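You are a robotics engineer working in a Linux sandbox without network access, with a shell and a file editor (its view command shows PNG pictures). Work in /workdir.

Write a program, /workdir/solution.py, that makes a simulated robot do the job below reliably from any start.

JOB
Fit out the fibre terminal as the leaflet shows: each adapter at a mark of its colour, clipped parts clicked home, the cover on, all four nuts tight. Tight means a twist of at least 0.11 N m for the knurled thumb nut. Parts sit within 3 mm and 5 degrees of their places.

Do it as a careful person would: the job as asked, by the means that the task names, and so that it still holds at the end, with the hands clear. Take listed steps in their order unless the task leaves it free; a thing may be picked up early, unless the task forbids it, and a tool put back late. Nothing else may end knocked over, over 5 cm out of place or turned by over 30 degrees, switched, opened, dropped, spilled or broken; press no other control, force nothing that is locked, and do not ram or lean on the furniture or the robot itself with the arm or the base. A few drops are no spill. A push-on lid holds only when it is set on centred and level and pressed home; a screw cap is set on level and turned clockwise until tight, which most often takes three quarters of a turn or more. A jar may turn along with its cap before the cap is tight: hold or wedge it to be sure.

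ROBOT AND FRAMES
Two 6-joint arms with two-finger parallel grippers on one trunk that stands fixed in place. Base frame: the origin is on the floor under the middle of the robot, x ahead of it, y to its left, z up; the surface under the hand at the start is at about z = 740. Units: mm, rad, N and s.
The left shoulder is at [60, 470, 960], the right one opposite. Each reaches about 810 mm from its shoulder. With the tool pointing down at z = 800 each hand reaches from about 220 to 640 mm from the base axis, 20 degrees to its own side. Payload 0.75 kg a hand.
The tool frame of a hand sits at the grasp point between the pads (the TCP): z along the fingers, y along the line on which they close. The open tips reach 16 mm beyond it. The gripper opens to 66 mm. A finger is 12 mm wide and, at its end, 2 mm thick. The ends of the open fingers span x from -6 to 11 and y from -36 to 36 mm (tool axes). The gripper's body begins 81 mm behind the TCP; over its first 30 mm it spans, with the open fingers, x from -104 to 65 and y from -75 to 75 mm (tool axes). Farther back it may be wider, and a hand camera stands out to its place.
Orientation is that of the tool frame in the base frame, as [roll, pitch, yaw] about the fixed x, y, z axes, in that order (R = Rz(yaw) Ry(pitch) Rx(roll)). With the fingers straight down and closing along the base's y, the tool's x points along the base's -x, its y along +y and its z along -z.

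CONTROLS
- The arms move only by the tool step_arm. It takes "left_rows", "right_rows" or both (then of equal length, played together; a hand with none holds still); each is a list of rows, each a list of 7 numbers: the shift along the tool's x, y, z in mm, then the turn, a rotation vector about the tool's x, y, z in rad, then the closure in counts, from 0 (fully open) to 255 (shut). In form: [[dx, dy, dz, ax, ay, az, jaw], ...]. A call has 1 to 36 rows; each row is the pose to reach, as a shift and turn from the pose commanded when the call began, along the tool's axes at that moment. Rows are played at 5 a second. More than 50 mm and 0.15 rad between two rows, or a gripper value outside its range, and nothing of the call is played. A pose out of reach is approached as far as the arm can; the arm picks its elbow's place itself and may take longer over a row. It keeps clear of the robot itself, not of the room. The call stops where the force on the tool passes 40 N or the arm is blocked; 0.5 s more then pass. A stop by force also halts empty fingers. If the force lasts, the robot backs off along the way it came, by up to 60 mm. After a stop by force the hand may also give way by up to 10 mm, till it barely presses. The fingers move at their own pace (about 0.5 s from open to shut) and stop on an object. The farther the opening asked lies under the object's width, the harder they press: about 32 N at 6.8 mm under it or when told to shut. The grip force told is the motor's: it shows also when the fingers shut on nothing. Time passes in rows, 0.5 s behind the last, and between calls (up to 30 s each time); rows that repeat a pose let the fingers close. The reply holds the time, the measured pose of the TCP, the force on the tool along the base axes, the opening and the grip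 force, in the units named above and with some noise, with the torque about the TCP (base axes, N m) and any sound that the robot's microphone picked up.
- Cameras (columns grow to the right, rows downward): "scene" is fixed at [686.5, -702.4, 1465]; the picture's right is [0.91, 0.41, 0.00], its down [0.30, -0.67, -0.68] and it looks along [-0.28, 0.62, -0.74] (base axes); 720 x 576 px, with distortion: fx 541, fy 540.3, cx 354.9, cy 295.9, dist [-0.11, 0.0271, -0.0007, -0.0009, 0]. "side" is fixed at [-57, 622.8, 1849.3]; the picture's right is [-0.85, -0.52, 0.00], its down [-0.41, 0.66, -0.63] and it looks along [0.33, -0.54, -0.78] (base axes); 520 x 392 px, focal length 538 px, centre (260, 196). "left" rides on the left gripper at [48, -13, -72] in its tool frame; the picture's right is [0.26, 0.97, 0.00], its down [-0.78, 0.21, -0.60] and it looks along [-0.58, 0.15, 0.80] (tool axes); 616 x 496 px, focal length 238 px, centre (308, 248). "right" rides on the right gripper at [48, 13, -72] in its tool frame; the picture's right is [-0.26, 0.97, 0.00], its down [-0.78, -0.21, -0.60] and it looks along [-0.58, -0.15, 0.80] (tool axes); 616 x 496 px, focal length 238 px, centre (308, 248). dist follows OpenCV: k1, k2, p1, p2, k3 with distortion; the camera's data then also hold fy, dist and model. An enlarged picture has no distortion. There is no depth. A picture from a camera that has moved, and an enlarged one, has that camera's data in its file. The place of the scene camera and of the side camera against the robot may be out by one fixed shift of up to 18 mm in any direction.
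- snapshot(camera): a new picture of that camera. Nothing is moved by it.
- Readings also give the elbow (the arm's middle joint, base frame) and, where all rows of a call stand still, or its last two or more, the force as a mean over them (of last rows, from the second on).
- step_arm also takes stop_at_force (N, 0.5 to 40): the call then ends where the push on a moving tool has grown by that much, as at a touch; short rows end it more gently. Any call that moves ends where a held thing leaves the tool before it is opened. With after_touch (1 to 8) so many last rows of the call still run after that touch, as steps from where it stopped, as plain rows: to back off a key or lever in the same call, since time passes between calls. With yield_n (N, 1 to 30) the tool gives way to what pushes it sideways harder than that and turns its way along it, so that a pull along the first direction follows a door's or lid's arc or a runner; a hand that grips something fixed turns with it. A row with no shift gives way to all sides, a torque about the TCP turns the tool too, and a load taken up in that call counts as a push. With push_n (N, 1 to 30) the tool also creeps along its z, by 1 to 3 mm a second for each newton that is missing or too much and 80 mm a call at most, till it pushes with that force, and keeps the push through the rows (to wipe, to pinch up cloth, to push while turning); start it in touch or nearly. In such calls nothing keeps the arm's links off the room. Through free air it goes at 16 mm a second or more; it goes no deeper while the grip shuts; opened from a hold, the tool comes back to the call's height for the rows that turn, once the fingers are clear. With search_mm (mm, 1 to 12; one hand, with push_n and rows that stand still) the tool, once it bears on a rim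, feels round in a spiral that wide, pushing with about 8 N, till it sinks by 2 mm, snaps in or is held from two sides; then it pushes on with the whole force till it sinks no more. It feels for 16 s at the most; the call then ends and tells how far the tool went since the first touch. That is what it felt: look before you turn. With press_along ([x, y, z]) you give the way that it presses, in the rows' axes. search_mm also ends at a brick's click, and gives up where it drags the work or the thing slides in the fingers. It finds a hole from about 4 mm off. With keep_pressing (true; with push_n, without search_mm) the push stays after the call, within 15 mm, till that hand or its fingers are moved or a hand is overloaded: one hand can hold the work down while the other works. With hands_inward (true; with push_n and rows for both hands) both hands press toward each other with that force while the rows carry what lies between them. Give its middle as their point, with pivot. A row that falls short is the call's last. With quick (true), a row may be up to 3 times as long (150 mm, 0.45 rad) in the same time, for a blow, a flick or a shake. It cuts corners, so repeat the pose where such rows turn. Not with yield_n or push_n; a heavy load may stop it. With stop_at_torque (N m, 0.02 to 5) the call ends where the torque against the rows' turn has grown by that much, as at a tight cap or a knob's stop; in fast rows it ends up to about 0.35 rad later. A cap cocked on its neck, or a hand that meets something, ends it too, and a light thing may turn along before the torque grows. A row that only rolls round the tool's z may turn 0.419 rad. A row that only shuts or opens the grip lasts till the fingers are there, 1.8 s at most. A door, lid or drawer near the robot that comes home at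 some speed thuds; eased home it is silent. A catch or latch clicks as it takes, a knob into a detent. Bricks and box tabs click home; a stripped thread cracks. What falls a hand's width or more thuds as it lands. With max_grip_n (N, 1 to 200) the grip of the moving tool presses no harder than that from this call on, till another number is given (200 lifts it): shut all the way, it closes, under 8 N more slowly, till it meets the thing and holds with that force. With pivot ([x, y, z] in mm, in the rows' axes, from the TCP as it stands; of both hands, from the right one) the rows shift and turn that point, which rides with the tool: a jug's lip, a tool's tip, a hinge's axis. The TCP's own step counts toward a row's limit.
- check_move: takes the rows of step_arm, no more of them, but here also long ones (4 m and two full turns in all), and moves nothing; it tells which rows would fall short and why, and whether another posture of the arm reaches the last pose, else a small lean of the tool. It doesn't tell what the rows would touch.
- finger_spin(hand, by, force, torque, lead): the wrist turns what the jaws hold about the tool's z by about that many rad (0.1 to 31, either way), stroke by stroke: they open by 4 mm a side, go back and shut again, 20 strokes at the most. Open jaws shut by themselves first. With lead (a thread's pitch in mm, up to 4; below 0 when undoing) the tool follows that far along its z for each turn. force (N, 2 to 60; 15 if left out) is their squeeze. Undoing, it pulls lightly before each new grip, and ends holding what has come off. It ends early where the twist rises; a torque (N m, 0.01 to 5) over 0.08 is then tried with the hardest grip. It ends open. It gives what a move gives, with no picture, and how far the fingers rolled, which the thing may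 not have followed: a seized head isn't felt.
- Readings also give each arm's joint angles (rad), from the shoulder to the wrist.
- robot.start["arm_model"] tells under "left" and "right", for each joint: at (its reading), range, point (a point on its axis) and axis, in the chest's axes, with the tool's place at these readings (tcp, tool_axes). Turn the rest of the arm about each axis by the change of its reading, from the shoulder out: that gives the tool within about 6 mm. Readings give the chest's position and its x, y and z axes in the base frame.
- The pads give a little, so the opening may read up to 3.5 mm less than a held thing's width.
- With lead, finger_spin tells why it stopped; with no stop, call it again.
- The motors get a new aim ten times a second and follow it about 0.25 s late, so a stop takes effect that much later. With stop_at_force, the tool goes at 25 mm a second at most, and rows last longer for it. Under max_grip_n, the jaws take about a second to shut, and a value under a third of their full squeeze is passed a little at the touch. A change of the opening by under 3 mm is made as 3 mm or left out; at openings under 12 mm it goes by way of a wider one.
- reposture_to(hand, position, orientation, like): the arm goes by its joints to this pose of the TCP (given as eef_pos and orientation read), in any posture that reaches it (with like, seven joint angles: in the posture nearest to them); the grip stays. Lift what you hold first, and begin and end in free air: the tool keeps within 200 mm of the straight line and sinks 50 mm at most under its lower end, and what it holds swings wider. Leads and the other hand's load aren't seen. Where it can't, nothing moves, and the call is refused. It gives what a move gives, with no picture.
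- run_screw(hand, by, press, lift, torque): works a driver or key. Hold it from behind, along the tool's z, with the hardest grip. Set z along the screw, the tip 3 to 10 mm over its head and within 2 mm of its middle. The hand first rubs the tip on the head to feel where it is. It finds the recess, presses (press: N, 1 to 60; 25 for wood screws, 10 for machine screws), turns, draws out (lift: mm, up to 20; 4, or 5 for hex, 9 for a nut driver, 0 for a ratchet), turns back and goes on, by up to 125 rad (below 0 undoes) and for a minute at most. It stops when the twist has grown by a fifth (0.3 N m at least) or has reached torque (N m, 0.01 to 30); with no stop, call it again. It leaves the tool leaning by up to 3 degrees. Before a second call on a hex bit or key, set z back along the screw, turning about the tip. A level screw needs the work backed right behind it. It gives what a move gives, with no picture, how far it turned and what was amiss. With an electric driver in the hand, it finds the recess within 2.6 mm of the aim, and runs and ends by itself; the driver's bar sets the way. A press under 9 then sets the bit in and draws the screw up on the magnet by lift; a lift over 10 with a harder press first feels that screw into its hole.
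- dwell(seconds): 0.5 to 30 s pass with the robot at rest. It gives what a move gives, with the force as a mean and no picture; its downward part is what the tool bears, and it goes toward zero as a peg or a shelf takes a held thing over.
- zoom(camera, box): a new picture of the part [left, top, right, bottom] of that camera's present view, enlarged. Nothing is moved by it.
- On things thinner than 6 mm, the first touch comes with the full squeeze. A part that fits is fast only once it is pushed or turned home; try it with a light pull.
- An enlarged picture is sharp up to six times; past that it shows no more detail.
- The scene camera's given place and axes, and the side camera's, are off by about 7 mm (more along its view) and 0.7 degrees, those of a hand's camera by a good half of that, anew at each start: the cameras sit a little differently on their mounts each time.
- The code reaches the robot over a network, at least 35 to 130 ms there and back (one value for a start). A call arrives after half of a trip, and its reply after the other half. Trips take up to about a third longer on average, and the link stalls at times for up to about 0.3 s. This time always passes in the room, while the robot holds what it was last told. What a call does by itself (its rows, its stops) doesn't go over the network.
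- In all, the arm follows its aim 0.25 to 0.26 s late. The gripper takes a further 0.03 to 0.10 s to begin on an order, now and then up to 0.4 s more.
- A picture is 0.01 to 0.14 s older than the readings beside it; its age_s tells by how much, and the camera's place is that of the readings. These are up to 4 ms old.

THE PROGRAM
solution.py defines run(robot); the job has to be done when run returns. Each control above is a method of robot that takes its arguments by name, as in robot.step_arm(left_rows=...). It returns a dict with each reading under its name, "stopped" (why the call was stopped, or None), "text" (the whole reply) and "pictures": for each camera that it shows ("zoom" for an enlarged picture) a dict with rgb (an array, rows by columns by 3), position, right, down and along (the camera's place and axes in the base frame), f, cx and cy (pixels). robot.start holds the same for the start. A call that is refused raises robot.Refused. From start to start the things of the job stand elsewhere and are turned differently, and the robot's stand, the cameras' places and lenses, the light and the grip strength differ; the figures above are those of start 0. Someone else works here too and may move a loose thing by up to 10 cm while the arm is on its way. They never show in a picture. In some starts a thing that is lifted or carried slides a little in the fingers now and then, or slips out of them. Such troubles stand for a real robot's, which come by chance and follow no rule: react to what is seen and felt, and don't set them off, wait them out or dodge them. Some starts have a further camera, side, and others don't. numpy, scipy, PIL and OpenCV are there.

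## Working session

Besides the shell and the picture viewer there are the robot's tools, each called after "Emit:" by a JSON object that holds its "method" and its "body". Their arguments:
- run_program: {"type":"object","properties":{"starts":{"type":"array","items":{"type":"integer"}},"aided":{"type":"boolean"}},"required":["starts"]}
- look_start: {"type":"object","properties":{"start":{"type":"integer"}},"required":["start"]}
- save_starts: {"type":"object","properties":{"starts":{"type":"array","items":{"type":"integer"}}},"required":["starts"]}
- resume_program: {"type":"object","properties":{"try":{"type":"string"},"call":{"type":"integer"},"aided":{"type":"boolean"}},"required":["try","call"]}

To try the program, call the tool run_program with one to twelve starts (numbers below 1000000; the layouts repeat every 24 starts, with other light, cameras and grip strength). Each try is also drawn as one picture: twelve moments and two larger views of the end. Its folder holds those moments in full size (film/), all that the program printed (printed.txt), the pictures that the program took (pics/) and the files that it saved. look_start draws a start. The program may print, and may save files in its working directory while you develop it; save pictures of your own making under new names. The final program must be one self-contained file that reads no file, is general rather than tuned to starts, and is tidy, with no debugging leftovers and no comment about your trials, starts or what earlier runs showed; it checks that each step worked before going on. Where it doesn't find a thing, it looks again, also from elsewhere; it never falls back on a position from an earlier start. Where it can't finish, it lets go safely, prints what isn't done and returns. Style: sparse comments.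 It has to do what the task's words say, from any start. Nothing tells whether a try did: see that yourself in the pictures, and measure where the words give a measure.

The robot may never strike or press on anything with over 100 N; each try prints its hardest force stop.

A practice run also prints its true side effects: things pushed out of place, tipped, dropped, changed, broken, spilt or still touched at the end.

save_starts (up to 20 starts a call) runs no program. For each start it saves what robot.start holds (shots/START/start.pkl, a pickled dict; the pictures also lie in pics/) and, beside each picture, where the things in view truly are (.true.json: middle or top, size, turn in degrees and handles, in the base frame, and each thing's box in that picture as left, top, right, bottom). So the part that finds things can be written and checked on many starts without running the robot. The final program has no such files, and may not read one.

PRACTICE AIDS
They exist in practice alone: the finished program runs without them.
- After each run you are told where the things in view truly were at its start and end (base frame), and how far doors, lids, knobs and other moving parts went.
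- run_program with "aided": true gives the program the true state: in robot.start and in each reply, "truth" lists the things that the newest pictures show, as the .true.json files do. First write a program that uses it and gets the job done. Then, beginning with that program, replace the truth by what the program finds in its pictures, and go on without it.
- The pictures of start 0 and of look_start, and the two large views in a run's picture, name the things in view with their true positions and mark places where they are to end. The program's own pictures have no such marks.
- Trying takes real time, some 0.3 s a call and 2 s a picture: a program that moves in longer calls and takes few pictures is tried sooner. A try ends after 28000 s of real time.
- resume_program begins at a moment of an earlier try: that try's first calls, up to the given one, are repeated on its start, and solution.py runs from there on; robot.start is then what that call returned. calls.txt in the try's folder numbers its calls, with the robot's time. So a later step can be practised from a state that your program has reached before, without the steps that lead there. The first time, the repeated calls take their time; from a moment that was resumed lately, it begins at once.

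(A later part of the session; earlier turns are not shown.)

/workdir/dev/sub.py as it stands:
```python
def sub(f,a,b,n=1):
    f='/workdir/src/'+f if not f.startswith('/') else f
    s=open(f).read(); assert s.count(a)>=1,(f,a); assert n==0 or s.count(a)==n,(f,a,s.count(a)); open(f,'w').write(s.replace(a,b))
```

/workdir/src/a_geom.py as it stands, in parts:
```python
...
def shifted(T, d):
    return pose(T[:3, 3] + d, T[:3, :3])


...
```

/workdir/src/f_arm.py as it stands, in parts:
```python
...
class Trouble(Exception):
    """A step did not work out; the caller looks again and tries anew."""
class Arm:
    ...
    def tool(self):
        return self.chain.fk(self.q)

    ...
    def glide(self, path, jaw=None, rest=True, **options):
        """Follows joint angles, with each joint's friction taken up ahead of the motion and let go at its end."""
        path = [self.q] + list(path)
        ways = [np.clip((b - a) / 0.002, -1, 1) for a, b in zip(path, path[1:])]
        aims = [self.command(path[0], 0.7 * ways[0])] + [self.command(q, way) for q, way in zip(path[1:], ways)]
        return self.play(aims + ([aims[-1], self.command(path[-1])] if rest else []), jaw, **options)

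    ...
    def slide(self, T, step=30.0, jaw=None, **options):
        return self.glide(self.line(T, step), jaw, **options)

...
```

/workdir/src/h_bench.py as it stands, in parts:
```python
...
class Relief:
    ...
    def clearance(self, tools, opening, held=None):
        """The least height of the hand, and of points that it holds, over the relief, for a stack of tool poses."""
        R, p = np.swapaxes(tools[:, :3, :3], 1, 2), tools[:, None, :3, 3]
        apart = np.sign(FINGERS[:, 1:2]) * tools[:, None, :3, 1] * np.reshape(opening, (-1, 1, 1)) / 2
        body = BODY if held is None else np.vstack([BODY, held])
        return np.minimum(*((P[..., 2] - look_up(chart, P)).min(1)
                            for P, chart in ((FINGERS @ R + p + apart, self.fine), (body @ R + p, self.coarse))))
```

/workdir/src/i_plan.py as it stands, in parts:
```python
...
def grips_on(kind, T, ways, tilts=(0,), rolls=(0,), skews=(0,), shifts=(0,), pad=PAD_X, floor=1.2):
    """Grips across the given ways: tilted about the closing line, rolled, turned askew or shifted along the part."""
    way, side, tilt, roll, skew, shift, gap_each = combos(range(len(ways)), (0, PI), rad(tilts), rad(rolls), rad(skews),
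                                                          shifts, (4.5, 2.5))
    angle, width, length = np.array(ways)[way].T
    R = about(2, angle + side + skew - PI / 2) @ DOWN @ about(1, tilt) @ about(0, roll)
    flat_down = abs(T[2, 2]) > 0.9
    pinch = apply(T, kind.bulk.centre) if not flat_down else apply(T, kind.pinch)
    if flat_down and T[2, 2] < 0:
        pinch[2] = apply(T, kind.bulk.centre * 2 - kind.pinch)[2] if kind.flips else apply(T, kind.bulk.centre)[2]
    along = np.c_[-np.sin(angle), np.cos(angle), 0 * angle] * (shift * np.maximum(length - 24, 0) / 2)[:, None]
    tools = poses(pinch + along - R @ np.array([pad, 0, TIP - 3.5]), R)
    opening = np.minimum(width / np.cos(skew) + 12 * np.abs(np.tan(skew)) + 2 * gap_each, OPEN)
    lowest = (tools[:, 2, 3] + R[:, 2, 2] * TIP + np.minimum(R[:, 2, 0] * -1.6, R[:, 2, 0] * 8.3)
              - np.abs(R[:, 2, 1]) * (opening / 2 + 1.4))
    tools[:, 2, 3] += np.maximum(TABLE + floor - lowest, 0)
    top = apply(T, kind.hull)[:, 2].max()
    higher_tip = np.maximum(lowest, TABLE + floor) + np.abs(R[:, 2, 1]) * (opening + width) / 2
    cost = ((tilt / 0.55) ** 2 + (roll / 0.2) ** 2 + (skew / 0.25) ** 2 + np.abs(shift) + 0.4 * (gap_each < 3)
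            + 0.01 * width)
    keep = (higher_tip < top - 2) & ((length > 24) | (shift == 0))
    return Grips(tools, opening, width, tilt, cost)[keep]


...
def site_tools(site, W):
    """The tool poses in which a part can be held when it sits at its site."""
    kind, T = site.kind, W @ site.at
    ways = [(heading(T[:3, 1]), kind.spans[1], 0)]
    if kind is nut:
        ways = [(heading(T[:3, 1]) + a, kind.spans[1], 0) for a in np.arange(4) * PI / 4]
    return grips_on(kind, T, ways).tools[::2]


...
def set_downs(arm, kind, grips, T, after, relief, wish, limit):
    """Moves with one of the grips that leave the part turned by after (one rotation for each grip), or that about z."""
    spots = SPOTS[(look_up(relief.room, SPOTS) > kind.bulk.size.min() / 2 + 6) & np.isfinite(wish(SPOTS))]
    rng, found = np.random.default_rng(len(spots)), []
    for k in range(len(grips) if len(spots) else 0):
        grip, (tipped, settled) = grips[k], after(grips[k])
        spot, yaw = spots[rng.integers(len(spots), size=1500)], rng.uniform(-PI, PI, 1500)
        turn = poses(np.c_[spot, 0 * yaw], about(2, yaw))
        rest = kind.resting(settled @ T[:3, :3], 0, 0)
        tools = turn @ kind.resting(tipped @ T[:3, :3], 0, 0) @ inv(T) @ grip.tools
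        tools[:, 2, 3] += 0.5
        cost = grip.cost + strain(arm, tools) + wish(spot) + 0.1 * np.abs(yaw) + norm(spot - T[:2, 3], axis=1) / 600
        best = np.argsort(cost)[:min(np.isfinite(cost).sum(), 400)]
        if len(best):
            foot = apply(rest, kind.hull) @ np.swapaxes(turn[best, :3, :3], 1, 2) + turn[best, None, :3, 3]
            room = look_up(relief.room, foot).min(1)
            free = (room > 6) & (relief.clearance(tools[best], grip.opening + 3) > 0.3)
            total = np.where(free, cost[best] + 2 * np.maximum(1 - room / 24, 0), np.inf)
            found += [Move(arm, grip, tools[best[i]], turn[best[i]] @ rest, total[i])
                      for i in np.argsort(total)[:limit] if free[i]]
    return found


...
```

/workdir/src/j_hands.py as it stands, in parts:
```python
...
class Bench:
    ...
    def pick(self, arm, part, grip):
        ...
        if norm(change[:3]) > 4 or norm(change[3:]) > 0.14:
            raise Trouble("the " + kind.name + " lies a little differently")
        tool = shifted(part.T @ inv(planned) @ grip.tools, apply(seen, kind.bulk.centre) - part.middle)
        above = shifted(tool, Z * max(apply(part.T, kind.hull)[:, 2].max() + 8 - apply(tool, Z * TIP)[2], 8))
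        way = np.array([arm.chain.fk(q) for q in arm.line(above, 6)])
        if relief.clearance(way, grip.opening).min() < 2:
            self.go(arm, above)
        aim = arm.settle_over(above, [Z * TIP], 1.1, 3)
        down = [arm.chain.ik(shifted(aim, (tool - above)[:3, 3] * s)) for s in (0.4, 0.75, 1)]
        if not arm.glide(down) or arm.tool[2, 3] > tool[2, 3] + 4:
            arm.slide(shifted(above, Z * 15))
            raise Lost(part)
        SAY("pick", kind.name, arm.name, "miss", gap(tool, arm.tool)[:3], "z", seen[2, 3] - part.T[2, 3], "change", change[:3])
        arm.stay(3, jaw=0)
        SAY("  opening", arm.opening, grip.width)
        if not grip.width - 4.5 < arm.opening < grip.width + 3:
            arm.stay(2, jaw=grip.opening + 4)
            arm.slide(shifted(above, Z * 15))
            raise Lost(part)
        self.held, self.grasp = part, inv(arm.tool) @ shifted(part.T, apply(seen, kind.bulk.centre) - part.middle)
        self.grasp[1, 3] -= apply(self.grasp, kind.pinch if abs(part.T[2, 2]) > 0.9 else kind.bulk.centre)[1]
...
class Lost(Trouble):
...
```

```bash
cd /workdir && cat dev/lib.py dev/x5.py dev/x6.py dev/x7.py solution.py dev/sub.py dev/truth.py
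```

```text
import glob,sys,pickle,json
for _f in sorted(glob.glob('/workdir/src/*.py')):
    exec(compile(open(_f).read(),_f,'exec'),globals())
np.set_printoptions(suppress=True,linewidth=200,precision=2)
from mont import mont
def campose(p):
    u,_,v=np.linalg.svd(np.c_[p['right'],p['down'],p['along']])
    return pose(p['position'],u@v)
def draw(view,edges,T,met=None,scale=1,img=None):
    if img is None: img=cv2.resize(view.rgb[:,:,::-1],None,fx=scale,fy=scale,interpolation=cv2.INTER_CUBIC).copy()
    uv=view.project(apply(T,edges.P))
    for k,p in enumerate(uv):
        c=(0,255,255) if met is None else ((0,255,0) if met[k]>0.25 else (0,0,255))
        cv2.circle(img,tuple(((p+0.5)*scale*16-8).astype(int)),12,c,-1,cv2.LINE_AA,4)
    return img
import os
_n=[0]
def SAY(*a): print(*[('%.2f'%x if isinstance(x,(float,np.floating)) else x) for x in a],flush=True)
def LOG(view,fit,tag):
    _n[0]+=1
    try:
        img=(255*(view.rgb[:,:,::-1]/255.)**0.7).astype(np.uint8).copy()
        if hasattr(fit,'edges'): draw(view,fit.edges[0],fit.T,fit.met,img=img)
        cv2.putText(img,'%d %s %.2f/%d'%(_n[0],tag,fit.support,fit.count),(4,22),0,0.8,(0,255,255),2)
        os.makedirs('dbg',exist_ok=True); cv2.imwrite('dbg/%03d.jpg'%_n[0],img)
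    except Exception as e: print('LOG',e)
from lib import *
import traceback,copy,time
Arm.heard=lambda a:[l for l in a.text.split('\n') if not l.startswith(('left','right','time','chest'))]
class Proxy:
    def __init__(s,r,n=0): s._r=r; s.n=n; s.start=r.start; s.Refused=r.Refused; s.t=0
    def __getattr__(s,k):
        f=getattr(s._r,k)
        def g(**a):
            s.n+=1; r=f(**a); s.t=r.get('time_s',s.t)
            if r.get('stopped') or k in('finger_spin',) or 'heard' in r['text']:
                SAY('  [%d %s]'%(s.n,k),r.get('stopped'),[l for l in r['text'].split('\n') if not l.startswith(('left','right','time','chest'))])
            return r
        return g
def save(b,name):
    r=b.robot; b.robot=None
    for a in b.arms: a.robot=None; a.sightings=[]
    b.calls=r.n
    kinds={id(k):k.name for k in LOOSE+(shell_kind,)}
    class P(pickle.Pickler):
        def persistent_id(s,o): return kinds.get(id(o))
    g,u=b.ground,b.usable
    import gzip
    with gzip.open(name,'wb',compresslevel=1) as f: P(f).dump(b.__dict__)
    b.robot=r
    for a in b.arms: a.robot=r
def load(name,cls,robot=None):
    import gzip
    kinds={k.name:k for k in LOOSE+(shell_kind,)}
    class U(pickle.Unpickler):
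        def persistent_load(s,i): return kinds[i]
    b=cls.__new__(cls); b.__dict__.update(U(gzip.open(name,'rb')).load())
    if robot is not None:
        b.robot=Proxy(robot,b.calls)
        for a in b.arms: a.robot=b.robot; a.take(robot.start)
    return b
def pic(v): return dict(rgb=v.rgb,f=v.f,cx=v.c[0]+.5,cy=v.c[1]+.5,motors=v.motors,opening=v.opening)
from x5 import *
from truth import truth
class X(Job):
    def verify(s,arm,site):
        s.sight_shell(arm); k=site.kind; T=s.W@site.at; v=close_up(arm,apply(T,k.shape.centre),k.radius+6)
        g=fit_thing(v,k.shape,T,s.around(T[:3,3]),spread((1,1,3),4),((.6,2,.012,.8),)); LOG(v,g,'seat'); SAY('  seat %.2f'%g.support,gap(T,g.world)*[1,1,1,57,57,57])
    def install(s,site):
        arm=s.fetch(site); home,aim=s.enter(arm,site); part=s.held
        if site.kind is nut:
            s.press(arm,home,aim,(3,),-2)
            for k in range(3):
                r=s.robot.finger_spin(hand=arm.name,by=20,force=15,torque=0.15,lead=0.8); arm.take(r); arm.aim_known=False
                SAY('  spin',gap(home,arm.tool)*[1,1,-1,57,57,57],arm.opening)
                if r['stopped'] or 'tight' in r['text'] or 'rose' in r['text']: break
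        else:
            s.press(arm,home,aim,np.arange(4,site.kind.push+1,4),-4)
        s.let_go(arm); s.loose.remove(part); s.verify(arm,site); site.done=True
def orient(b,start,kind,flip=()):
    G=[t for t in truth(start) if kind.name in t['name']]
    for i,p in enumerate([p for p in b.loose if p.kind is kind]):
        t=min(G,key=lambda t:norm(np.array(t['centre'])-p.middle))
        if np.cos(rad(t['yaw'])-heading(p.T[:3,0]))*(-1 if i in flip else 1)<0: p.T=kind.resting(rot(Z*PI)@p.T[:3,:3],*p.middle[:2])
        SAY('orient',kind.name,p.middle,i in flip)
def steps(b,ks):
    try:
        for k in ks:
            site=b.sites[k]
            save(b,'s%02d.pkl'%k); SAY('=== site',k,site.kind.name,'call',b.robot.n,'t',b.robot.t)
            for i in range(4):
                try: b.install(site); break
                except Lost: raise
                except Trouble as e:
                    SAY('trouble',e)
                    if b.held: raise
    except Exception: traceback.print_exc(file=sys.stdout)
    print('\n'*1500)
from x6 import *
THREAD,PITCH,STROKE=5.0,0.8,2.8
NUT_GRIP=np.array([0.8,0,TIP+7.5])
class N(X):
    def sight_nut(s,arm,at):
        view=close_up(arm,at+Z*7,18)
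        fit=fit_thing(view,NUT,pose(at),s.around(at),spread((4,4,0.4),0.5),(((2,2,.1),.1,.001,1.2),((.6,.6,.1),.1,.001,.6))); LOG(view,fit,'nut')
        SAY('  nut %.2f'%fit.support,fit.world[:3,3]-at,'in tool',apply(inv(view.tool),fit.world[:3,3]))
        return fit.world[:3,3] if fit.support>0.6 else at
    def around_nut(s,arm,at,grip,roll):
        R=leaning(0); q=arm.chain.ik(pose(at-R@grip,R))
        for _ in range(2):
            R=R@rot(Z*wrap(roll-q[5])); q=arm.chain.ik(pose(at-R@grip,R))
        return q
    def regrip(s,arm,at,roll=-STROKE):
        arm.play([arm.command(arm.q)]*2); arm.stay(2,jaw=27)
        arm.glide([s.around_nut(arm,at,NUT_GRIP,arm.q[5])])
        arm.play([np.r_[arm.aim[:5],roll-arm.offset[5]]])
        at=s.sight_nut(arm,at)
        for _ in range(3):
            miss=apply(inv(arm.tool),at)-NUT_GRIP
            if (np.abs(miss)<(0.8,1.0,1.5)).all(): break
            SAY('   shift',miss)
            arm.glide([s.around_nut(arm,at,NUT_GRIP,roll)])
        grip=apply(inv(arm.tool),at)*[1,0,1]
        arm.stay(3,jaw=0)
        return grip
    def stroke(s,arm,grip,by,step,force,torque):
        at,roll=apply(arm.tool,grip),arm.q[5]
        path=[s.around_nut(arm,at-Z*PITCH*a/2/PI,grip,roll+a) for a in np.linspace(0,by,int(by/step)+2)[1:]]
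        ok=arm.play([arm.command(q)+arm.lead(-Z*force,q) for q in path],stop_at_torque=torque)
        SAY('stroke %.2f'%(arm.q[5]-roll),ok,apply(arm.tool,grip)-at,'lag %.1f'%(1000*(arm.aim-arm.command(arm.q))[5]),'F',arm.force,'T',arm.torque,arm.opening)
        return ok,arm.q[5]-roll
import sys; sys.path.insert(0,'/workdir/dev')
from x7 import *
def run(robot):
  try:
    b=load('/workdir/runs/021_start3/s02.pkl',N,robot)
    steps(b,[11]); assert b.sites[11].done
    for site in b.sites[12:14]:
      arm=b.fetch(site); home,aim=b.enter(arm,site); b.press(arm,home,aim,(2,),-2); part=b.held
      S=(b.W@site.at)[:3,3]; grip=b.grasp[:3,3].copy(); turn=0; SAY('grip',grip,apply(arm.tool,grip)-S)
      def where(): return np.r_[apply(arm.tool,grip)[:2],S[2]+max(THREAD-PITCH*turn/2/PI,0)]
      while turn<34:
        ok,a=b.stroke(arm,grip,min(STROKE-arm.q[5],34.1-turn),0.14,3,0.12); turn+=a; SAY('turn',turn)
        if arm.q[5]>2: grip=b.regrip(arm,where())
      b.sight_shell(arm); W0=b.W.copy()
      for k in range(30):
        ok,a=b.stroke(arm,grip,0.4,0.04,6,0.12); turn+=a; SAY('turn',turn)
        if not ok: break
        if k%2==1:
            b.sight_shell(arm)
            if abs(gap(W0,b.W)[5])>.1: break
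        if arm.q[5]>2.3: grip=b.regrip(arm,where())
      b.sight_shell(arm)
      if not arm.aim_known: arm.anchor()
      at,roll=apply(arm.tool,grip),arm.q[5]
      for j,F in enumerate((6,6,6,6,6,6,12,12,12,12,12,12)):
        q=b.around_nut(arm,at,grip,roll+.02*(j+1)); arm.play([arm.command(q)+arm.lead(-Z*F)]*2)
        SAY('F',F,'%.3f'%(arm.q[5]-roll),'lag %.1f'%(1000*(arm.aim-arm.command(arm.q))[5]),arm.torque,arm.opening); b.sight_shell(arm)
      arm.play([arm.command(arm.q)]*2); b.let_go(arm); b.loose.remove(part); b.verify(arm,site); site.done=True
  except Exception: traceback.print_exc(file=sys.stdout)
  print('\n'*1500)
def sub(f,a,b,n=1):
    f='/workdir/src/'+f if not f.startswith('/') else f
    s=open(f).read(); assert s.count(a)>=1,(f,a); assert n==0 or s.count(a)==n,(f,a,s.count(a)); open(f,'w').write(s.replace(a,b))
import json,glob,numpy as np
def truth(s):
    out={}
    for f in sorted(glob.glob(f'/workdir/shots/{s}/pics/*.true.json')):
        d=json.load(open(f)); d=d if isinstance(d,list) else d.get('things',d)
        for t in d: out[json.dumps([t.get('name'),t['centre']])]=t
    return list(out.values())
if __name__=='__main__':
    for t in truth(1): print(t)
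```

View /workdir/start0/pics/000_scene.png

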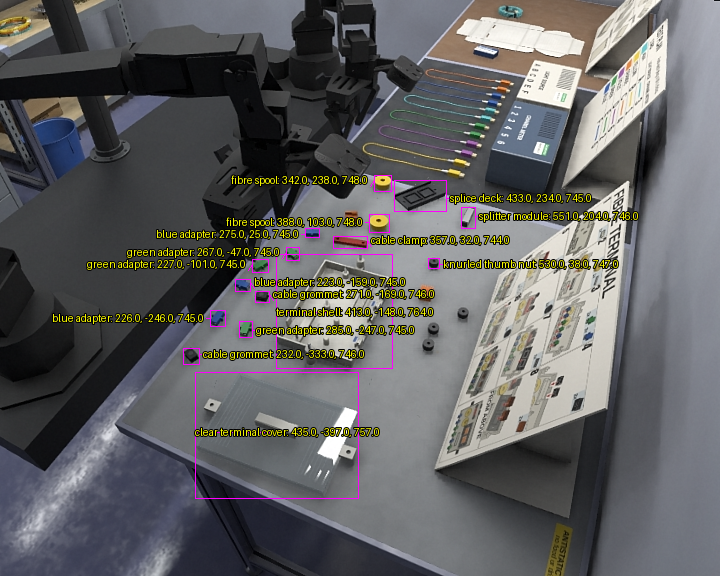

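```bash
cd /workdir && ls runs/027_start3 runs/027_start3/dbg runs/027_start3/pics; ls dev; ls shots | head -30; python3 dev/truth.py | cut -c1-220
```

```text
runs/027_start3:
calls.txt
dbg
film
film.png
pics
printed.txt
s11.pkl
solution.py

runs/027_start3/dbg:
001.jpg

runs/027_start3/pics:
199_zoom.json
199_zoom.png
203_zoom.json
203_zoom.png
__pycache__
ba.py
ba_shell.py
ba_shell2.py
cad_shell.py
cal10.pkl
cal10b.pkl
calib0.py
dbg
jid.py
jid2.py
kin0.py
lib.py
maps.py
mont.py
plat.py
shell_ba.pkl
shell_ba2.pkl
sub.py
t1.py
t10.py
t11.py
t12.py
t13.py
t14.py
t15.py
t16.py
t17.py
t18.py
t19.py
t2.py
t20.py
t21.py
t22.py
t23.py
t24.py
t3.py
t4.py
t5.py
t6.py
t7.py
t8.py
t9.py
truth.py
x2.py
x3.py
x4.py
x5.py
x6.py
x7.py
x_base.py
0
1
10
11
12
13
14
15
16
17
18
19
2
3
4
5
6
7
8
9
{'name': 'terminal shell', 'centre': [454.0, -150.0, 764.0], 'size': [237.0, 136.0, 48.0], 'yaw': 94.0, 'tilt': 0, 'foot_top_z': [740.0, 788.0], 'box': [170, 187, 277, 275]}
{'name': 'cable clamp', 'centre': [309.0, 105.0, 744.0], 'size': [68.0, 14.0, 8.0], 'yaw': 60.0, 'tilt': 0, 'foot_top_z': [740.0, 748.0], 'box': [348, 258, 364, 288]}
{'name': 'splice deck', 'centre': [564.0, 55.0, 745.0], 'size': [100.0, 54.0, 11.0], 'yaw': 160.0, 'tilt': 0, 'foot_top_z': [740.0, 751.0], 'box': [204, 302, 266, 345]}
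{'name': 'clear terminal cover', 'centre': [539.0, -389.0, 757.0], 'size': [240.0, 136.0, 34.0], 'yaw': 5.0, 'tilt': 0, 'foot_top_z': [740.0, 774.0], 'box': [84, 154, 189, 222]}
{'name': 'blue adapter', 'centre': [264.0, 40.0, 745.0], 'size': [21.0, 27.0, 10.0], 'yaw': 53.0, 'tilt': 0, 'foot_top_z': [740.0, 750.0], 'box': [342, 237, 356, 247]}
{'name': 'blue adapter', 'centre': [347.0, -191.0, 745.0], 'size': [21.0, 27.0, 10.0], 'yaw': -90.0, 'tilt': 0, 'foot_top_z': [740.0, 750.0], 'box': [245, 194, 258, 205]}
{'name': 'green adapter', 'centre': [276.0, -9.0, 745.0], 'size': [21.0, 27.0, 10.0], 'yaw': -152.0, 'tilt': 0, 'foot_top_z': [740.0, 750.0], 'box': [321, 226, 336, 237]}
{'name': 'green adapter', 'centre': [373.0, -315.0, 745.0], 'size': [21.0, 27.0, 10.0], 'yaw': -9.0, 'tilt': 0, 'foot_top_z': [740.0, 750.0], 'box': [208, 171, 218, 182]}
{'name': 'blue adapter', 'centre': [280.0, -286.0, 745.0], 'size': [21.0, 27.0, 10.0], 'yaw': -109.0, 'tilt': 0, 'foot_top_z': [740.0, 750.0], 'box': [245, 164, 257, 172]}
{'name': 'green adapter', 'centre': [283.0, -146.0, 745.0], 'size': [21.0, 27.0, 10.0], 'yaw': -61.0, 'tilt': 0, 'foot_top_z': [740.0, 750.0], 'box': [281, 192, 290, 204]}
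{'name': 'cable grommet', 'centre': [282.0, -225.0, 746.0], 'size': [21.0, 11.0, 15.0], 'yaw': 59.0, 'tilt': 90, 'foot_top_z': [740.0, 751.0], 'box': [262, 176, 269, 185]}
{'name': 'cable grommet', 'centre': [326.0, -387.0, 746.0], 'size': [21.0, 11.0, 15.0], 'yaw': 173.0, 'tilt': 90, 'foot_top_z': [740.0, 751.0], 'box': [208, 150, 218, 159]}
{'name': 'fibre spool', 'centre': [399.0, 158.0, 748.0], 'size': [39.0, 39.0, 17.0], 'yaw': 141.0, 'tilt': 0, 'foot_top_z': [740.0, 757.0], 'box': [332, 302, 354, 324]}
{'name': 'fibre spool', 'centre': [336.0, 1.0, 748.0], 'size': [39.0, 39.0, 17.0], 'yaw': -58.0, 'tilt': 0, 'foot_top_z': [740.0, 757.0], 'box': [301, 236, 321, 254]}
{'name': 'splitter module', 'centre': [323.0, 228.0, 746.0], 'size': [56.0, 12.0, 15.0], 'yaw': -12.0, 'tilt': 90, 'foot_top_z': [740.0, 752.0], 'box': [384, 308, 416, 329]}
{'name': 'knurled thumb nut', 'centre': [656.0, -61.0, 747.0], 'size': [19.0, 19.0, 14.0], 'yaw': 129.0, 'tilt': 0, 'foot_top_z': [740.0, 754.0], 'box': [152, 299, 163, 310]}
```

View /workdir/runs/027_start3/dbg/001.jpg

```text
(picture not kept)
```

View /workdir/runs/027_start3/film.png

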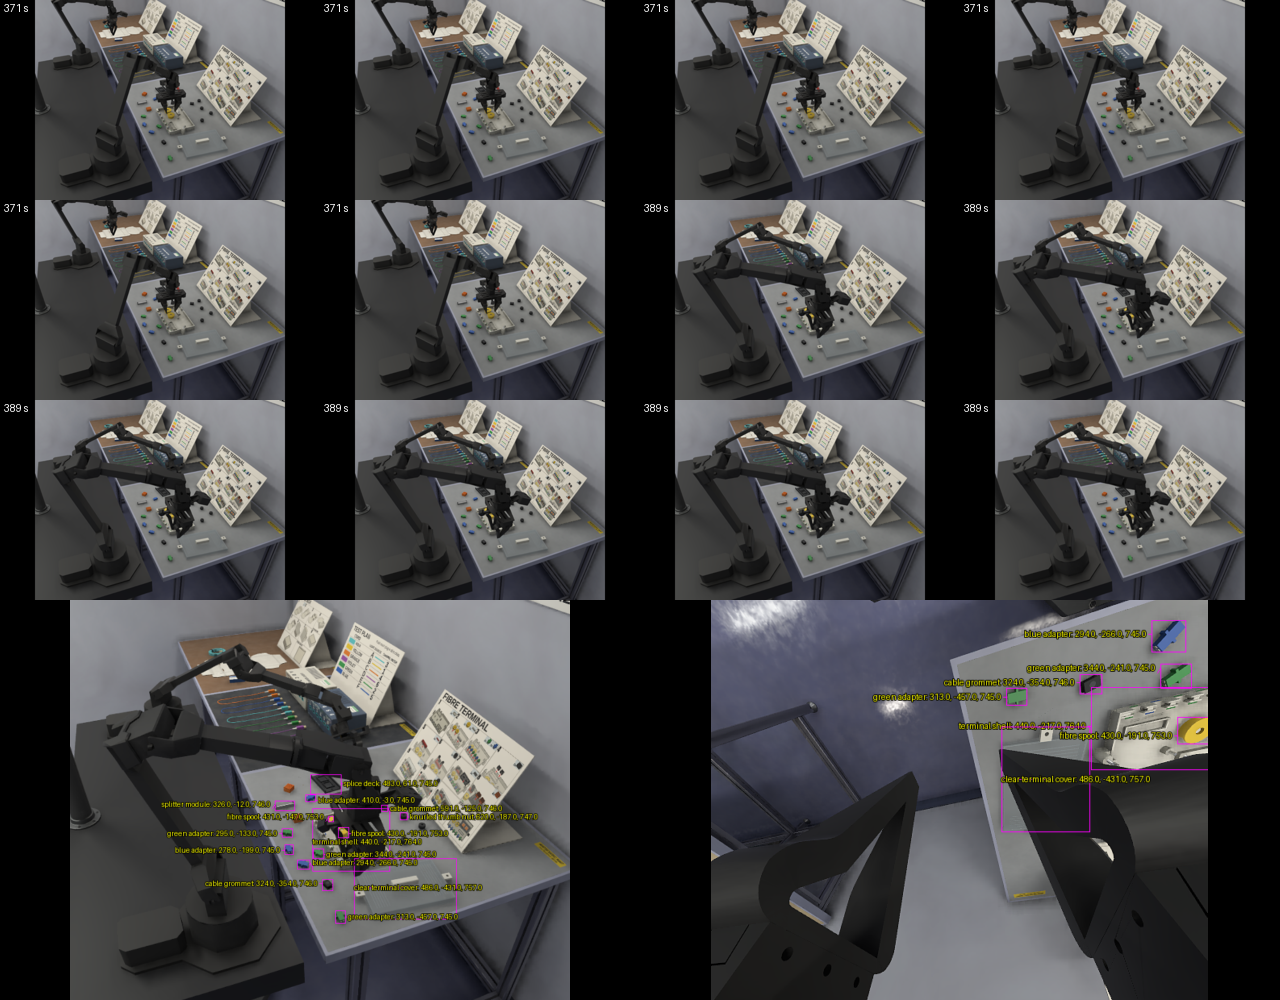

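```bash
cd /workdir/dev && cp -r ../src ../bak/src_ctx6a && python3 - <<'E'
from sub import sub
sub('i_plan.py',"shifts, (4.5, 2.5))","shifts, (8, 4.5, 2.5))")
sub('i_plan.py',"""np.abs(shift) + 0.4 * (gap_each < 3)
            + 0.01 * width)""","""np.abs(shift) + 2.5 / gap_each
            + 0.01 * width)""")
sub('i_plan.py',"relief.clearance(tools[best], grip.opening + 3)","relief.clearance(tools[best], grip.width + 12)")
sub('i_plan.py',".tools[::2]",".tools[::3]")
sub('j_hands.py',"""        down = [arm.chain.ik(shifted(aim, (tool - above)[:3, 3] * s)) for s in (0.4, 0.75, 1)]
        if not arm.glide(down) or arm.tool[2, 3] > tool[2, 3] + 4:
            arm.slide(shifted(above, Z * 15))
            raise Lost(part)
""","""        drop = (tool - above)[:3, 3]
        free = arm.glide([arm.chain.ik(shifted(aim, drop * s)) for s in (0.4, 0.75, 1)])
        for _ in range(2):
            SAY("  down", (arm.tool - tool)[:3, 3])
            if free and arm.tool[2, 3] > tool[2, 3] + 1:
                drop = drop + np.clip((tool - arm.tool)[:3, 3], -3, 3)
                free = arm.glide([arm.chain.ik(shifted(aim, drop))])
        if not free or arm.tool[2, 3] > tool[2, 3] + 3:
            arm.slide(shifted(above, Z * 15))
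            raise Trouble("the fingers did not get round the " + kind.name)
""")
E
grep -n "roomy" ../src/i_plan.py
```

```text
57:            roomy = relief.clearance(grips.tools, grips.opening + 5)
58:            grips.cost = np.where(clear > 0.3, grips.cost + 0.5 * (roomy < 0.3), np.inf)
```

Emit:
{"method": "resume_program", "body": {"try": "021_start3", "call": 162}}

```text
start 3: the program ran to its end; ended at 1104 s after 393 calls; force stops 0; side effects: none; picture: runs/028_start3/film.png
truly, at the start (base frame, mm): terminal shell middle [461.0, -176.0, 764.0], turned -91.0 degrees; cable clamp middle [581.0, 45.0, 744.0], turned 78.0 degrees; splice deck middle [483.0, 61.0, 745.0], turned 96.0 degrees; clear terminal cover middle [486.0, -431.0, 757.0], turned 173.0 degrees; blue adapter middle [410.0, -3.0, 745.0], turned -74.0 degrees; blue adapter middle [294.0, -266.0, 745.0], turned 46.0 degrees; green adapter middle [295.0, -133.0, 745.0], turned -126.0 degrees; green adapter middle [313.0, -457.0, 745.0], turned -3.0 degrees; blue adapter middle [278.0, -199.0, 745.0], turned -1.0 degrees; green adapter middle [344.0, -241.0, 745.0], turned 29.0 degrees; cable grommet middle [591.0, -125.0, 746.0], turned 147.0 degrees; cable grommet middle [324.0, -354.0, 746.0], turned 104.0 degrees; fibre spool middle [305.0, 98.0, 748.0], turned 164.0 degrees; fibre spool middle [385.0, 131.0, 748.0], turned 42.0 degrees; splitter module middle [326.0, -12.0, 746.0], turned -2.0 degrees; knurled thumb nut middle [620.0, -187.0, 747.0], turned 167.0 degrees
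truly, at the end (base frame, mm): terminal shell middle [404.0, -254.0, 764.0], turned -91.0 degrees; cable clamp middle [443.0, -197.0, 756.0], turned 90.0 degrees; splice deck middle [483.0, 61.0, 745.0], turned 96.0 degrees; clear terminal cover middle [483.0, -443.0, 757.0], turned 179.0 degrees; blue adapter middle [410.0, -3.0, 745.0], turned -74.0 degrees; blue adapter middle [294.0, -266.0, 745.0], turned 46.0 degrees; green adapter middle [295.0, -133.0, 745.0], turned -126.0 degrees; green adapter middle [313.0, -457.0, 745.0], turned -3.0 degrees; blue adapter middle [278.0, -199.0, 745.0], turned -1.0 degrees; green adapter middle [325.0, -243.0, 745.0], turned 18.0 degrees; cable grommet middle [591.0, -125.0, 746.0], turned 147.0 degrees; cable grommet middle [324.0, -354.0, 746.0], turned 104.0 degrees; fibre spool middle [395.0, -184.0, 753.0], turned -67.0 degrees; fibre spool middle [394.0, -228.0, 753.0], turned 176.0 degrees; splitter module middle [326.0, -12.0, 746.0], turned -2.0 degrees; knurled thumb nut middle [443.0, -224.0, 767.0], turned 152.0 degrees
ll 0.80 [ 0.12 -0.08 -0.05 -0.02  0.01  0.  ]
F 6 0.068 lag 11.6 [-0.01 -0.09  0.16] 0.00
  shell 0.80 [-0.19 -0.37 -0.   -0.05 -0.   -0.03]
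F 6 0.094 lag 5.7 [0.01 0.05 0.1 ] 0.00
  shell 0.81 [-0.06  0.07  0.12  0.06  0.02  0.01]
F 6 0.119 lag 1.3 [ 0.08 -0.11  0.06] 0.00
  shell 0.80 [ 0.17  0.44 -0.06  0.02 -0.02 -0.  ]
F 12 0.127 lag 12.5 [-0.11  0.01  0.16] 0.00
  shell 0.81 [ 0.   -0.03 -0.1   0.02  0.    0.02]
F 12 0.153 lag 6.6 [-0.13  0.01  0.17] 0.00
  shell 0.81 [ 0.32 -0.34 -0.13 -0.06  0.03 -0.02]
F 12 0.178 lag 2.3 [ 0.13 -0.18  0.13] 0.00
  shell 0.82 [-0.12  0.24  0.08  0.05 -0.03  0.  ]
F 12 0.195 lag 4.8 [-0.05 -0.02  0.16] 0.00
  shell 0.83 [ 0.08 -0.   -0.03 -0.   -0.01 -0.  ]
F 12 0.211 lag 9.0 [-0.1  -0.01  0.18] 0.00
  shell 0.83 [-0.15 -0.16  0.06 -0.   -0.    0.01]
F 12 0.227 lag 13.2 [-0.1  -0.01  0.17] 0.00
  shell 0.83 [ 0.21  0.37  0.08 -0.01 -0.   -0.  ]
  shell 0.83 [-0.24  0.77  0.15  0.01 -0.13 -0.43]
  seat 0.95 [ 0.02 -0.2   0.6   0.11  0.54 -2.56]
```

```bash
cd /workdir && grep -v '^$' runs/028_start3/printed.txt | cut -c1-190 | head -230
```

```text
=== site 11 clamp call 162 t 0
carry clamp 1 -33.00 [392. -64.]
   dry [-1.55 -1.64  0.51  0.33 -0.5  -0.23]
   dry [-2.   -0.02 -1.11  0.21 -0.4  -0.  ]
   dry [-3.15  1.   -1.5   0.29 -0.76 -0.07]
  down [ 1.33 -0.15 -0.02]
  down [ 1.33 -0.15 -0.02]
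pick clamp left miss [0.13 1.32 0.22] z -2.64 change [-0.15  0.03  0.  ]
  opening 13.50 13.70
   dry [-2.72  1.18  1.45 -0.31 -0.06 -0.27]
   dry [ 0.72  1.76  0.38 -0.52  0.02  0.  ]
   dry [ 1.18 -1.16 -2.46  0.01  0.09 -0.01]
  down [ 0.66  0.67 -0.21]
  down [ 0.66  0.67 -0.21]
pick clamp right miss [ 0.17 -0.92  0.21] z -0.59 change [-0.58 -3.09 -0.  ]
  opening 12.90 13.70
  shell 0.85 [-0.04 -0.22 -0.22 -0.11 -0.   -0.04]
  held 0.86 0.88 [ 0.49 -0.42 -0.74 -1.65 -0.45  0.03] [ 0.59 -0.59 -0.88 -3.62 -0.53 -0.15]
   dry [-0.86  1.52  0.97 -0.11 -0.06 -0.18]
   dry [-0.08  1.1   1.1  -0.39  0.15 -0.08]
   dry [ 0.07  0.1   0.93 -0.38  0.05 -0.05]
  tap [-1.48 -1.51 13.85] entry 14 [0.5 0.3 7.5] []
   F 2 [-1.34 -1.37 13.68] [-1.3 -1.3  5.7] []
  shell 0.84 [ 0.01 -0.05 -0.05 -0.04  0.    0.01]
  held 0.87 0.83 [ 0.17 -0.09 -0.37 -0.43 -0.44  0.  ] [ 0.08 -0.16 -0.15 -1.93 -0.17 -0.17]
   dry [ 0.48  0.31  0.55 -0.08 -0.07 -0.15]
   dry [ 0.39  0.12  0.42 -0.19  0.02  0.03]
  tap [-0.22  0.05  9.81] entry 14 [-5.3 -5.   2.8] []
   F 4 [0.03 0.02 3.66] [-4.7 -3.2  3.6] []
   F 4 [ 0.19 -0.02 -0.15] [-7.  -6.   5.7] []
   F 4 [-0.07  0.01 -0.65] [-8.6 -6.2  9.9] []
   F 8 [-0.23 -0.34 -1.02] [ 2.5  0.9 16.4] []
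  shell 0.82 [ 0.38 -0.8  -0.05  0.06  0.08 -0.08]
  seat 0.96 [ 0.28  0.07  0.99  2.32 -0.51 -0.29]
   dry [-0.56  0.26  0.01  0.11 -0.13 -0.03]
  down [-1.04  0.26  0.39]
  down [-1.04  0.26  0.39]
pick nut right miss [-0.26  1.04 -0.39] z -2.37 change [1.46 0.67 0.  ]
  opening 17.80 18.50
  shell 0.86 [ 0.1   0.2   0.09 -0.27 -0.1  -0.01]
  held 0.90 0.65 [ 0.11  1.02  0.66 -0.19 -0.22  0.11] [-0.9   3.26 -1.67  3.71  4.17  0.53]
   dry [-0.16  2.04 -1.2  -0.19 -0.   -0.19]
   dry [ 0.27  0.61  2.19 -0.39  0.08 -0.04]
   dry [ 0.39  0.02  1.11 -0.42  0.18 -0.01]
  tap [-1.81 -2.77  7.01] entry 6.40 [-9.8 -6.9  8.8] []
   F 2 [-1.8  -2.76  6.92] [0.6 1.7 7.8] []
  shell 0.85 [ 0.8  -1.3   0.08  0.34 -0.02 -0.08]
  held 0.88 0.82 [-0.1   0.07  0.18 -2.41 -0.2   0.15] [ 0.01 -0.58  0.47 -5.61 -1.12  0.  ]
   dry [-1.75  2.54  0.2  -0.26 -0.09 -0.24]
   dry [ 1.59 -0.28  1.33 -0.45  0.07 -0.  ]
   dry [ 0.51 -1.11 -0.82 -0.19 -0.16  0.08]
   dry [ 0.69 -2.05 -0.31  0.11 -0.15 -0.01]
   dry [ 1.28 -0.77  0.   -0.09 -0.12  0.16]
   dry [ 0.93  0.64 -1.22 -0.35  0.01  0.38]
  tap [-0.33 -0.77  4.67] entry 6.40 [-4.1 -3.6  8.9] []
   F 2 [-0.33 -0.85  4.67] [ 0.6 -0.9 11.1] []
   F 2 [-0.33 -0.85  4.67] [-0.4 -1.4  9.7] []
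grip [ 0.56 -0.16 23.32] [0.86 0.19 4.68]
stroke 3.71 True [-0.29 -1.17 -0.59] lag 14.1 F [0.8 1.5 3.3] T [0.   0.06 0.17] 16.80
turn 3.71
  nut 0.94 [-0.74 -0.98  0.72] in tool [-0.69 -0.54 24.59]
   shift [-2.14  0.06  0.43]
   shift [ 1.59 -0.37  0.49]
   shift [ 2.3  -0.58 -1.15]
stroke 5.59 True [-2.   -1.63 -1.  ] lag 7.2 F [-0.3 -1.1  5. ] T [0.04 0.08 0.11] 16.80
turn 9.30
  nut 0.94 [-0.07 -0.06  0.85] in tool [ 0.94 -1.31 22.93]
   shift [-1.03 -0.52 -1.42]
   shift [-1.18 -0.45  1.02]
stroke 5.59 True [-2.16 -2.5  -1.06] lag 10.3 F [2.8 1.9 3.6] T [0.1  0.18 0.09] 16.80
turn 14.89
  nut 0.93 [-0.17  0.23  0.83] in tool [ 0.97 -1.5  23.46]
stroke 5.59 True [-2.39 -2.27 -0.61] lag 10.5 F [-4.4 -3.2  3.2] T [ 0.05 -0.17  0.14] 16.80
turn 20.47
  nut 0.90 [-0.23  0.33  0.29] in tool [ 0.51 -1.69 24.55]
   shift [-0.87 -1.29  0.46]
stroke 5.59 True [-2.98 -2.85 -1.11] lag 11.9 F [0.9 0.8 6. ] T [-0.09  0.14  0.23] 16.80
turn 26.07
  nut 0.90 [0.25 0.48 0.58] in tool [ 1.13 -1.58 22.66]
   shift [-0.15 -0.74 -1.54]
   shift [ 1.2  -1.53 -1.25]
stroke 5.59 True [-2.78 -1.62 -0.83] lag 10.6 F [-3.  -1.5  4.1] T [ 0.21 -0.06  0.11] 16.80
turn 31.66
  nut 0.89 [-0.34 -0.1   0.75] in tool [ 1.56 -2.39 23.35]
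   shift [ 0.18 -1.54 -1.  ]
stroke 2.43 True [-1.46 -1.27 -0.38] lag 12.9 F [1.8 0.7 2.4] T [-0.06  0.28  0.1 ] 16.80
turn 34.09
  shell 0.84 [ 17.11 -12.61   0.01  -0.23   0.1    2.13]
stroke 0.39 True [ 0.61 -0.62  0.14] lag 13.0 F [ 0.7 -0.2  3.9] T [-0.06 -0.16  0.18] 16.80
turn 34.47
stroke 0.38 True [ 0.35 -0.45 -0.01] lag 15.6 F [1.3 0.  4.2] T [-0.03 -0.17  0.17] 16.80
turn 34.86
  shell 0.86 [ 0.07  0.05  0.03 -0.12  0.12 -0.  ]
stroke 0.38 True [-0.03 -0.65 -0.12] lag 16.3 F [-2.1 -1.6  3.8] T [-0.04 -0.26  0.2 ] 16.80
turn 35.24
stroke 0.39 True [-0.05 -0.45 -0.24] lag 7.0 F [2.9 2.6 4.1] T [0.18 0.01 0.12] 16.80
turn 35.64
  shell 0.88 [ 0.24  0.23  0.1   0.02 -0.13 -0.08]
stroke 0.40 True [-0.33 -0.4  -0.09] lag 4.1 F [1.8 1.4 5. ] T [ 0.21 -0.04  0.11] 16.80
turn 36.03
stroke 0.39 True [-0.58 -0.34 -0.06] lag 5.3 F [0.6 0.5 5.1] T [ 0.15 -0.06  0.11] 16.80
turn 36.43
  shell 0.87 [ 0.46 -0.19 -0.18  0.2  -0.09 -0.05]
stroke 0.38 True [-0.72  0.02  0.03] lag 16.1 F [-1.8 -0.2  3.5] T [-0.01 -0.26  0.16] 16.80
turn 36.81
  nut 0.94 [-0.4   0.83  0.68] in tool [-0.04 -1.7  24.55]
   shift [-1.07 -1.05  0.27]
   shift [-0.15 -1.01  0.56]
stroke 0.39 True [-0.39 -0.11 -0.14] lag 9.0 F [1.  0.5 3.5] T [-0.12  0.07  0.13] 17.80
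turn 37.20
  shell 0.85 [ 0.72 -1.38  0.09  0.21  0.27 -0.04]
stroke 0.39 True [-0.15  0.02 -0.13] lag 12.4 F [3.5 0.7 3.7] T [-0.2  0.   0.2] 17.80
turn 37.59
stroke 0.38 True [ 0.22  0.26 -0.  ] lag 16.4 F [1.6 2.3 3.6] T [-0.2   0.07  0.23] 17.80
turn 37.97
  shell 0.78 [-0.11 -0.17  0.16  0.22 -0.25 -0.04]
stroke 0.38 True [-0.28 -0.28 -0.11] lag 17.5 F [1.  0.  3.3] T [-0.05 -0.18  0.32] 17.80
turn 38.35
stroke 0.38 True [ 0.28  0.   -0.05] lag 17.9 F [ 1.1 -1.   2.7] T [-0.02 -0.08  0.32] 17.80
turn 38.74
  shell 0.86 [ 0.33 -0.35 -0.04 -0.41 -0.05 -0.01]
stroke 0.38 True [ 0.23 -0.23 -0.21] lag 23.1 F [2.3 1.2 3.3] T [ 0.04 -0.03  0.38] 16.80
turn 39.11
stroke 0.38 True [-1.07 -1.41  0.  ] lag 21.3 F [3.1 0.8 7. ] T [-0.02  0.15  0.45] 17.20
turn 39.49
  shell 0.88 [-0.29  0.   -0.35 -0.29  0.21 -0.01]
stroke 0.38 True [-2.91 -0.74 -0.03] lag 17.7 F [2.2 0.7 5.9] T [ 0.09 -0.12  0.31] 16.80
turn 39.87
stroke 0.39 True [-3.41  1.16 -0.22] lag 12.5 F [-6.3 -2.8  3.8] T [ 0.05 -0.13  0.13] 15.20
turn 40.26
  shell 0.81 [ 0.28  0.39  0.31  0.17 -0.24 -0.21]
stroke 0.38 True [-2.07  3.22  0.01] lag 23.0 F [6.1 5.  6.8] T [-0.08  0.11  0.42] 11.60
turn 40.64
stroke 0.39 True [-0.87  3.27 -0.04] lag 10.8 F [4.  3.2 2.5] T [0.01 0.11 0.14] 5.30
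turn 41.03
  shell 0.80 [ 1.86 -0.87 -0.17 -0.07  0.15  0.18]
  [334 step_arm] stopped in row 3 (right hand): the held thing left the tool; the commanded pose is now the measured one ['stopped in row 3 (right hand): the held thing left the tool; the co
stroke 0.08 False [-0.69  0.92 -0.19] lag 0.0 F [ 5.7  4.3 -0.2] T [-0.02  0.14 -0.07] 0.00
turn 41.11
  shell 0.79 [ 2.04 -1.06 -0.    0.04  0.02  0.19]
F 6 0.014 lag 6.2 [-0.01  0.09  0.1 ] 0.00
  shell 0.79 [ 0.05 -0.03 -0.15 -0.02 -0.01  0.02]
F 6 0.038 lag 1.7 [0.   0.11 0.08] 0.00
  shell 0.79 [ 0.19  0.12  0.15  0.03 -0.04 -0.01]
F 6 0.051 lag 9.5 [0.01 0.02 0.13] 0.00
  shell 0.80 [-0.31 -0.17 -0.17  0.07  0.03 -0.01]
F 6 0.075 lag 4.9 [0.   0.07 0.06] 0.00
  shell 0.79 [ 0.04  0.21  0.39  0.07 -0.05 -0.  ]
F 6 0.096 lag 4.3 [0.01 0.09 0.09] 0.00
  shell 0.80 [ 0.22 -0.28 -0.13  0.01 -0.04  0.01]
F 6 0.117 lag 3.0 [ 0.09 -0.04  0.07] 0.00
  shell 0.79 [-0.08 -0.04 -0.17  0.04 -0.01 -0.  ]
F 12 0.134 lag 5.8 [-0.08  0.01  0.19] 0.00
  shell 0.77 [ 0.04  0.3   0.13  0.05  0.03 -0.02]
F 12 0.150 lag 10.2 [-0.14 -0.03  0.14] 0.00
  shell 0.79 [-0.08 -0.23  0.1  -0.01 -0.04 -0.01]
F 12 0.166 lag 14.0 [-0.13 -0.01  0.21] 0.00
  shell 0.78 [-0.    0.21 -0.03  0.03 -0.   -0.02]
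F 12 0.192 lag 7.8 [-0.11 -0.04  0.19] 0.00
  shell 0.79 [-0.01  0.03 -0.19  0.01 -0.01  0.02]
F 12 0.208 lag 12.3 [-0.08 -0.02  0.17] 0.00
  shell 0.78 [ 0.08 -0.02  0.44 -0.04 -0.04 -0.02]
F 12 0.223 lag 16.6 [ 0.02 -0.08  0.17] 0.00
  shell 0.79 [-0.07 -0.06 -0.11  0.05 -0.02  0.  ]
  shell 0.80 [-0.25  0.25 -0.16 -0.26  0.01 -0.43]
  seat 0.90 [-0.31  0.39  0.92  1.02  0.8   0.39]
carry nut 1 -24.00 [ 536. -292.]
   dry [ 2.04 -1.74  0.08 -0.04  0.3   0.29]
   dry [-0.12 -0.08  1.04 -0.04 -0.01 -0.06]
  down [-1.16  0.8  -1.18]
  down [-1.16  0.8  -1.18]
pick nut right miss [0.72 1.39 0.97] z -1.67 change [ 1.31  1.01 -0.  ]
  opening 17.50 18.50
   dry [-0.74  0.55 -0.83  0.01 -0.11 -0.11]
  down [-0.9   0.03 -0.67]
  down [-0.9   0.03 -0.67]
pick nut right miss [-0.03  0.9   0.67] z -2.11 change [-0.84  0.98  0.  ]
  opening 17.20 18.50
  shell 0.84 [-1.07  0.11 -0.08  0.25  0.12  0.09]
  held 0.91 0.91 [ 0.55  0.81  0.74 -0.44 -0.34  0.01] [  0.28   0.56   1.21  -0.67   0.09 -20.42]
   dry [-1.38  1.1  -0.1  -0.2   0.14 -0.15]
   dry [-0.72 -0.31  0.21 -0.04 -0.01  0.05]
   dry [ 0.84 -0.38  1.21 -0.25  0.12 -0.08]
   dry [ 0.91 -0.45  0.62 -0.14  0.06  0.12]
   dry [ 1.16 -0.18 -0.89 -0.15  0.09  0.1 ]
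   dry [ 0.37 -0.53  0.03 -0.12  0.06  0.25]
  tap [-0.77 -1.65  4.22] entry 6.40 [-0.7 -1.1  6.1] []
   F 2 [-0.76 -1.65  4.13] [1.5 1.4 7.4] []
  shell 0.83 [ 2.08 -2.42 -0.06  0.06 -0.02  0.6 ]
  held 0.92 0.95 [-0.11 -0.27  0.33 -0.32  0.04  0.01] [-0.24 -0.49  0.67 -0.62  0.2   0.  ]
   dry [-0.61 -0.13  0.89 -0.04 -0.07  0.17]
   dry [ 0.16  1.23 -0.35 -0.09 -0.04 -0.02]
   dry [ 0.48  1.6  -0.18 -0.26  0.06 -0.1 ]
   dry [-0.07  0.9   0.18 -0.39  0.13 -0.21]
   dry [-0.31 -0.75  1.01 -0.16  0.09 -0.03]
   dry [ 0.2   0.13  0.19 -0.29  0.17 -0.14]
  tap [-0.98 -1.67  4.37] entry 6.40 [0.6 0.8 5.5] []
   F 2 [-0.93 -1.79  4.28] [-3.2 -1.7  6.5] []
  shell 0.85 [ 1.85 -1.88 -0.12 -0.09  0.04  0.38]
  held 0.97 0.99 [-0.12 -0.24  0.16 -0.45  0.22  0.01] [-0.23 -0.34  0.32 -0.63  0.52  0.  ]
   dry [-0.58  2.15  0.46 -0.21  0.01 -0.21]
   dry [ 0.47  0.07  0.26 -0.14  0.24 -0.01]
   dry [-0.43  0.2   0.8  -0.38 -0.01  0.05]
   dry [ 0.13 -0.51 -0.63 -0.28  0.12  0.17]
  tap [-0.82 -1.52  4.83] entry 6.40 [0.2 2.3 8.1] []
   F 2 [-0.81 -1.58  4.72] [-4.  -1.9  7.8] []
  shell 0.85 [ 1.87 -3.01 -0.03  0.01  0.02  0.32]
  held 0.98 0.98 [-0.06 -0.12  0.08 -0.63  0.28  0.02] [-0.12 -0.24  0.2  -0.95  0.44 -0.  ]
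   dry [-0.81  2.4   0.07 -0.27 -0.02  0.03]
   dry [ 0.29  0.67  1.73 -0.46  0.06 -0.19]
   dry [-0.35 -0.83 -0.94 -0.25  0.02  0.04]
   dry [-0.12 -2.02  0.27  0.02 -0.03  0.01]
   dry [ 0.5  -0.51 -0.05 -0.01 -0.07  0.23]
   dry [ 0.92 -0.15  0.41 -0.11  0.14  0.1 ]
  tap [-0.46 -0.42  4.75] entry 6.40 [-8.5 -4.6  7.3] []
   F 2 [-0.46 -0.52  4.68] [ 0.8  1.  12.1] []
   F 2 [-0.49 -0.56  4.64] [ 1.   0.  12.2] []
grip [ 1.03 -0.19 21.96] [0.56 0.4  4.65]
stroke 3.86 True [-0.84 -1.21 -0.52] lag 11.8 F [2.9 1.1 4.9] T [-0.12  0.2   0.19] 16.80
turn 3.86
  nut 0.95 [-0.55 -0.82  0.61] in tool [ 0.89 -1.57 23.2 ]
stroke 5.59 True [-0.38 -0.06 -0.53] lag 9.0 F [2.6 1.3 3.5] T [-0.07  0.19  0.16] 16.80
turn 9.44
  nut 0.93 [-0.81 -0.55  0.73] in tool [ 0.48 -1.06 22.91]
   shift [-1.24 -0.5  -1.54]
   shift [-0.5  -0.53 -1.73]
   shift [-1.28 -0.35 -0.93]
stroke 5.60 True [-1.93 -2.06 -0.82] lag 3.5 F [ 1.  -1.   4.6] T [0.05 0.06 0.1 ] 16.80
turn 15.04
  nut 0.93 [0.51 0.33 0.95] in tool [ 1.91 -1.33 22.02]
```

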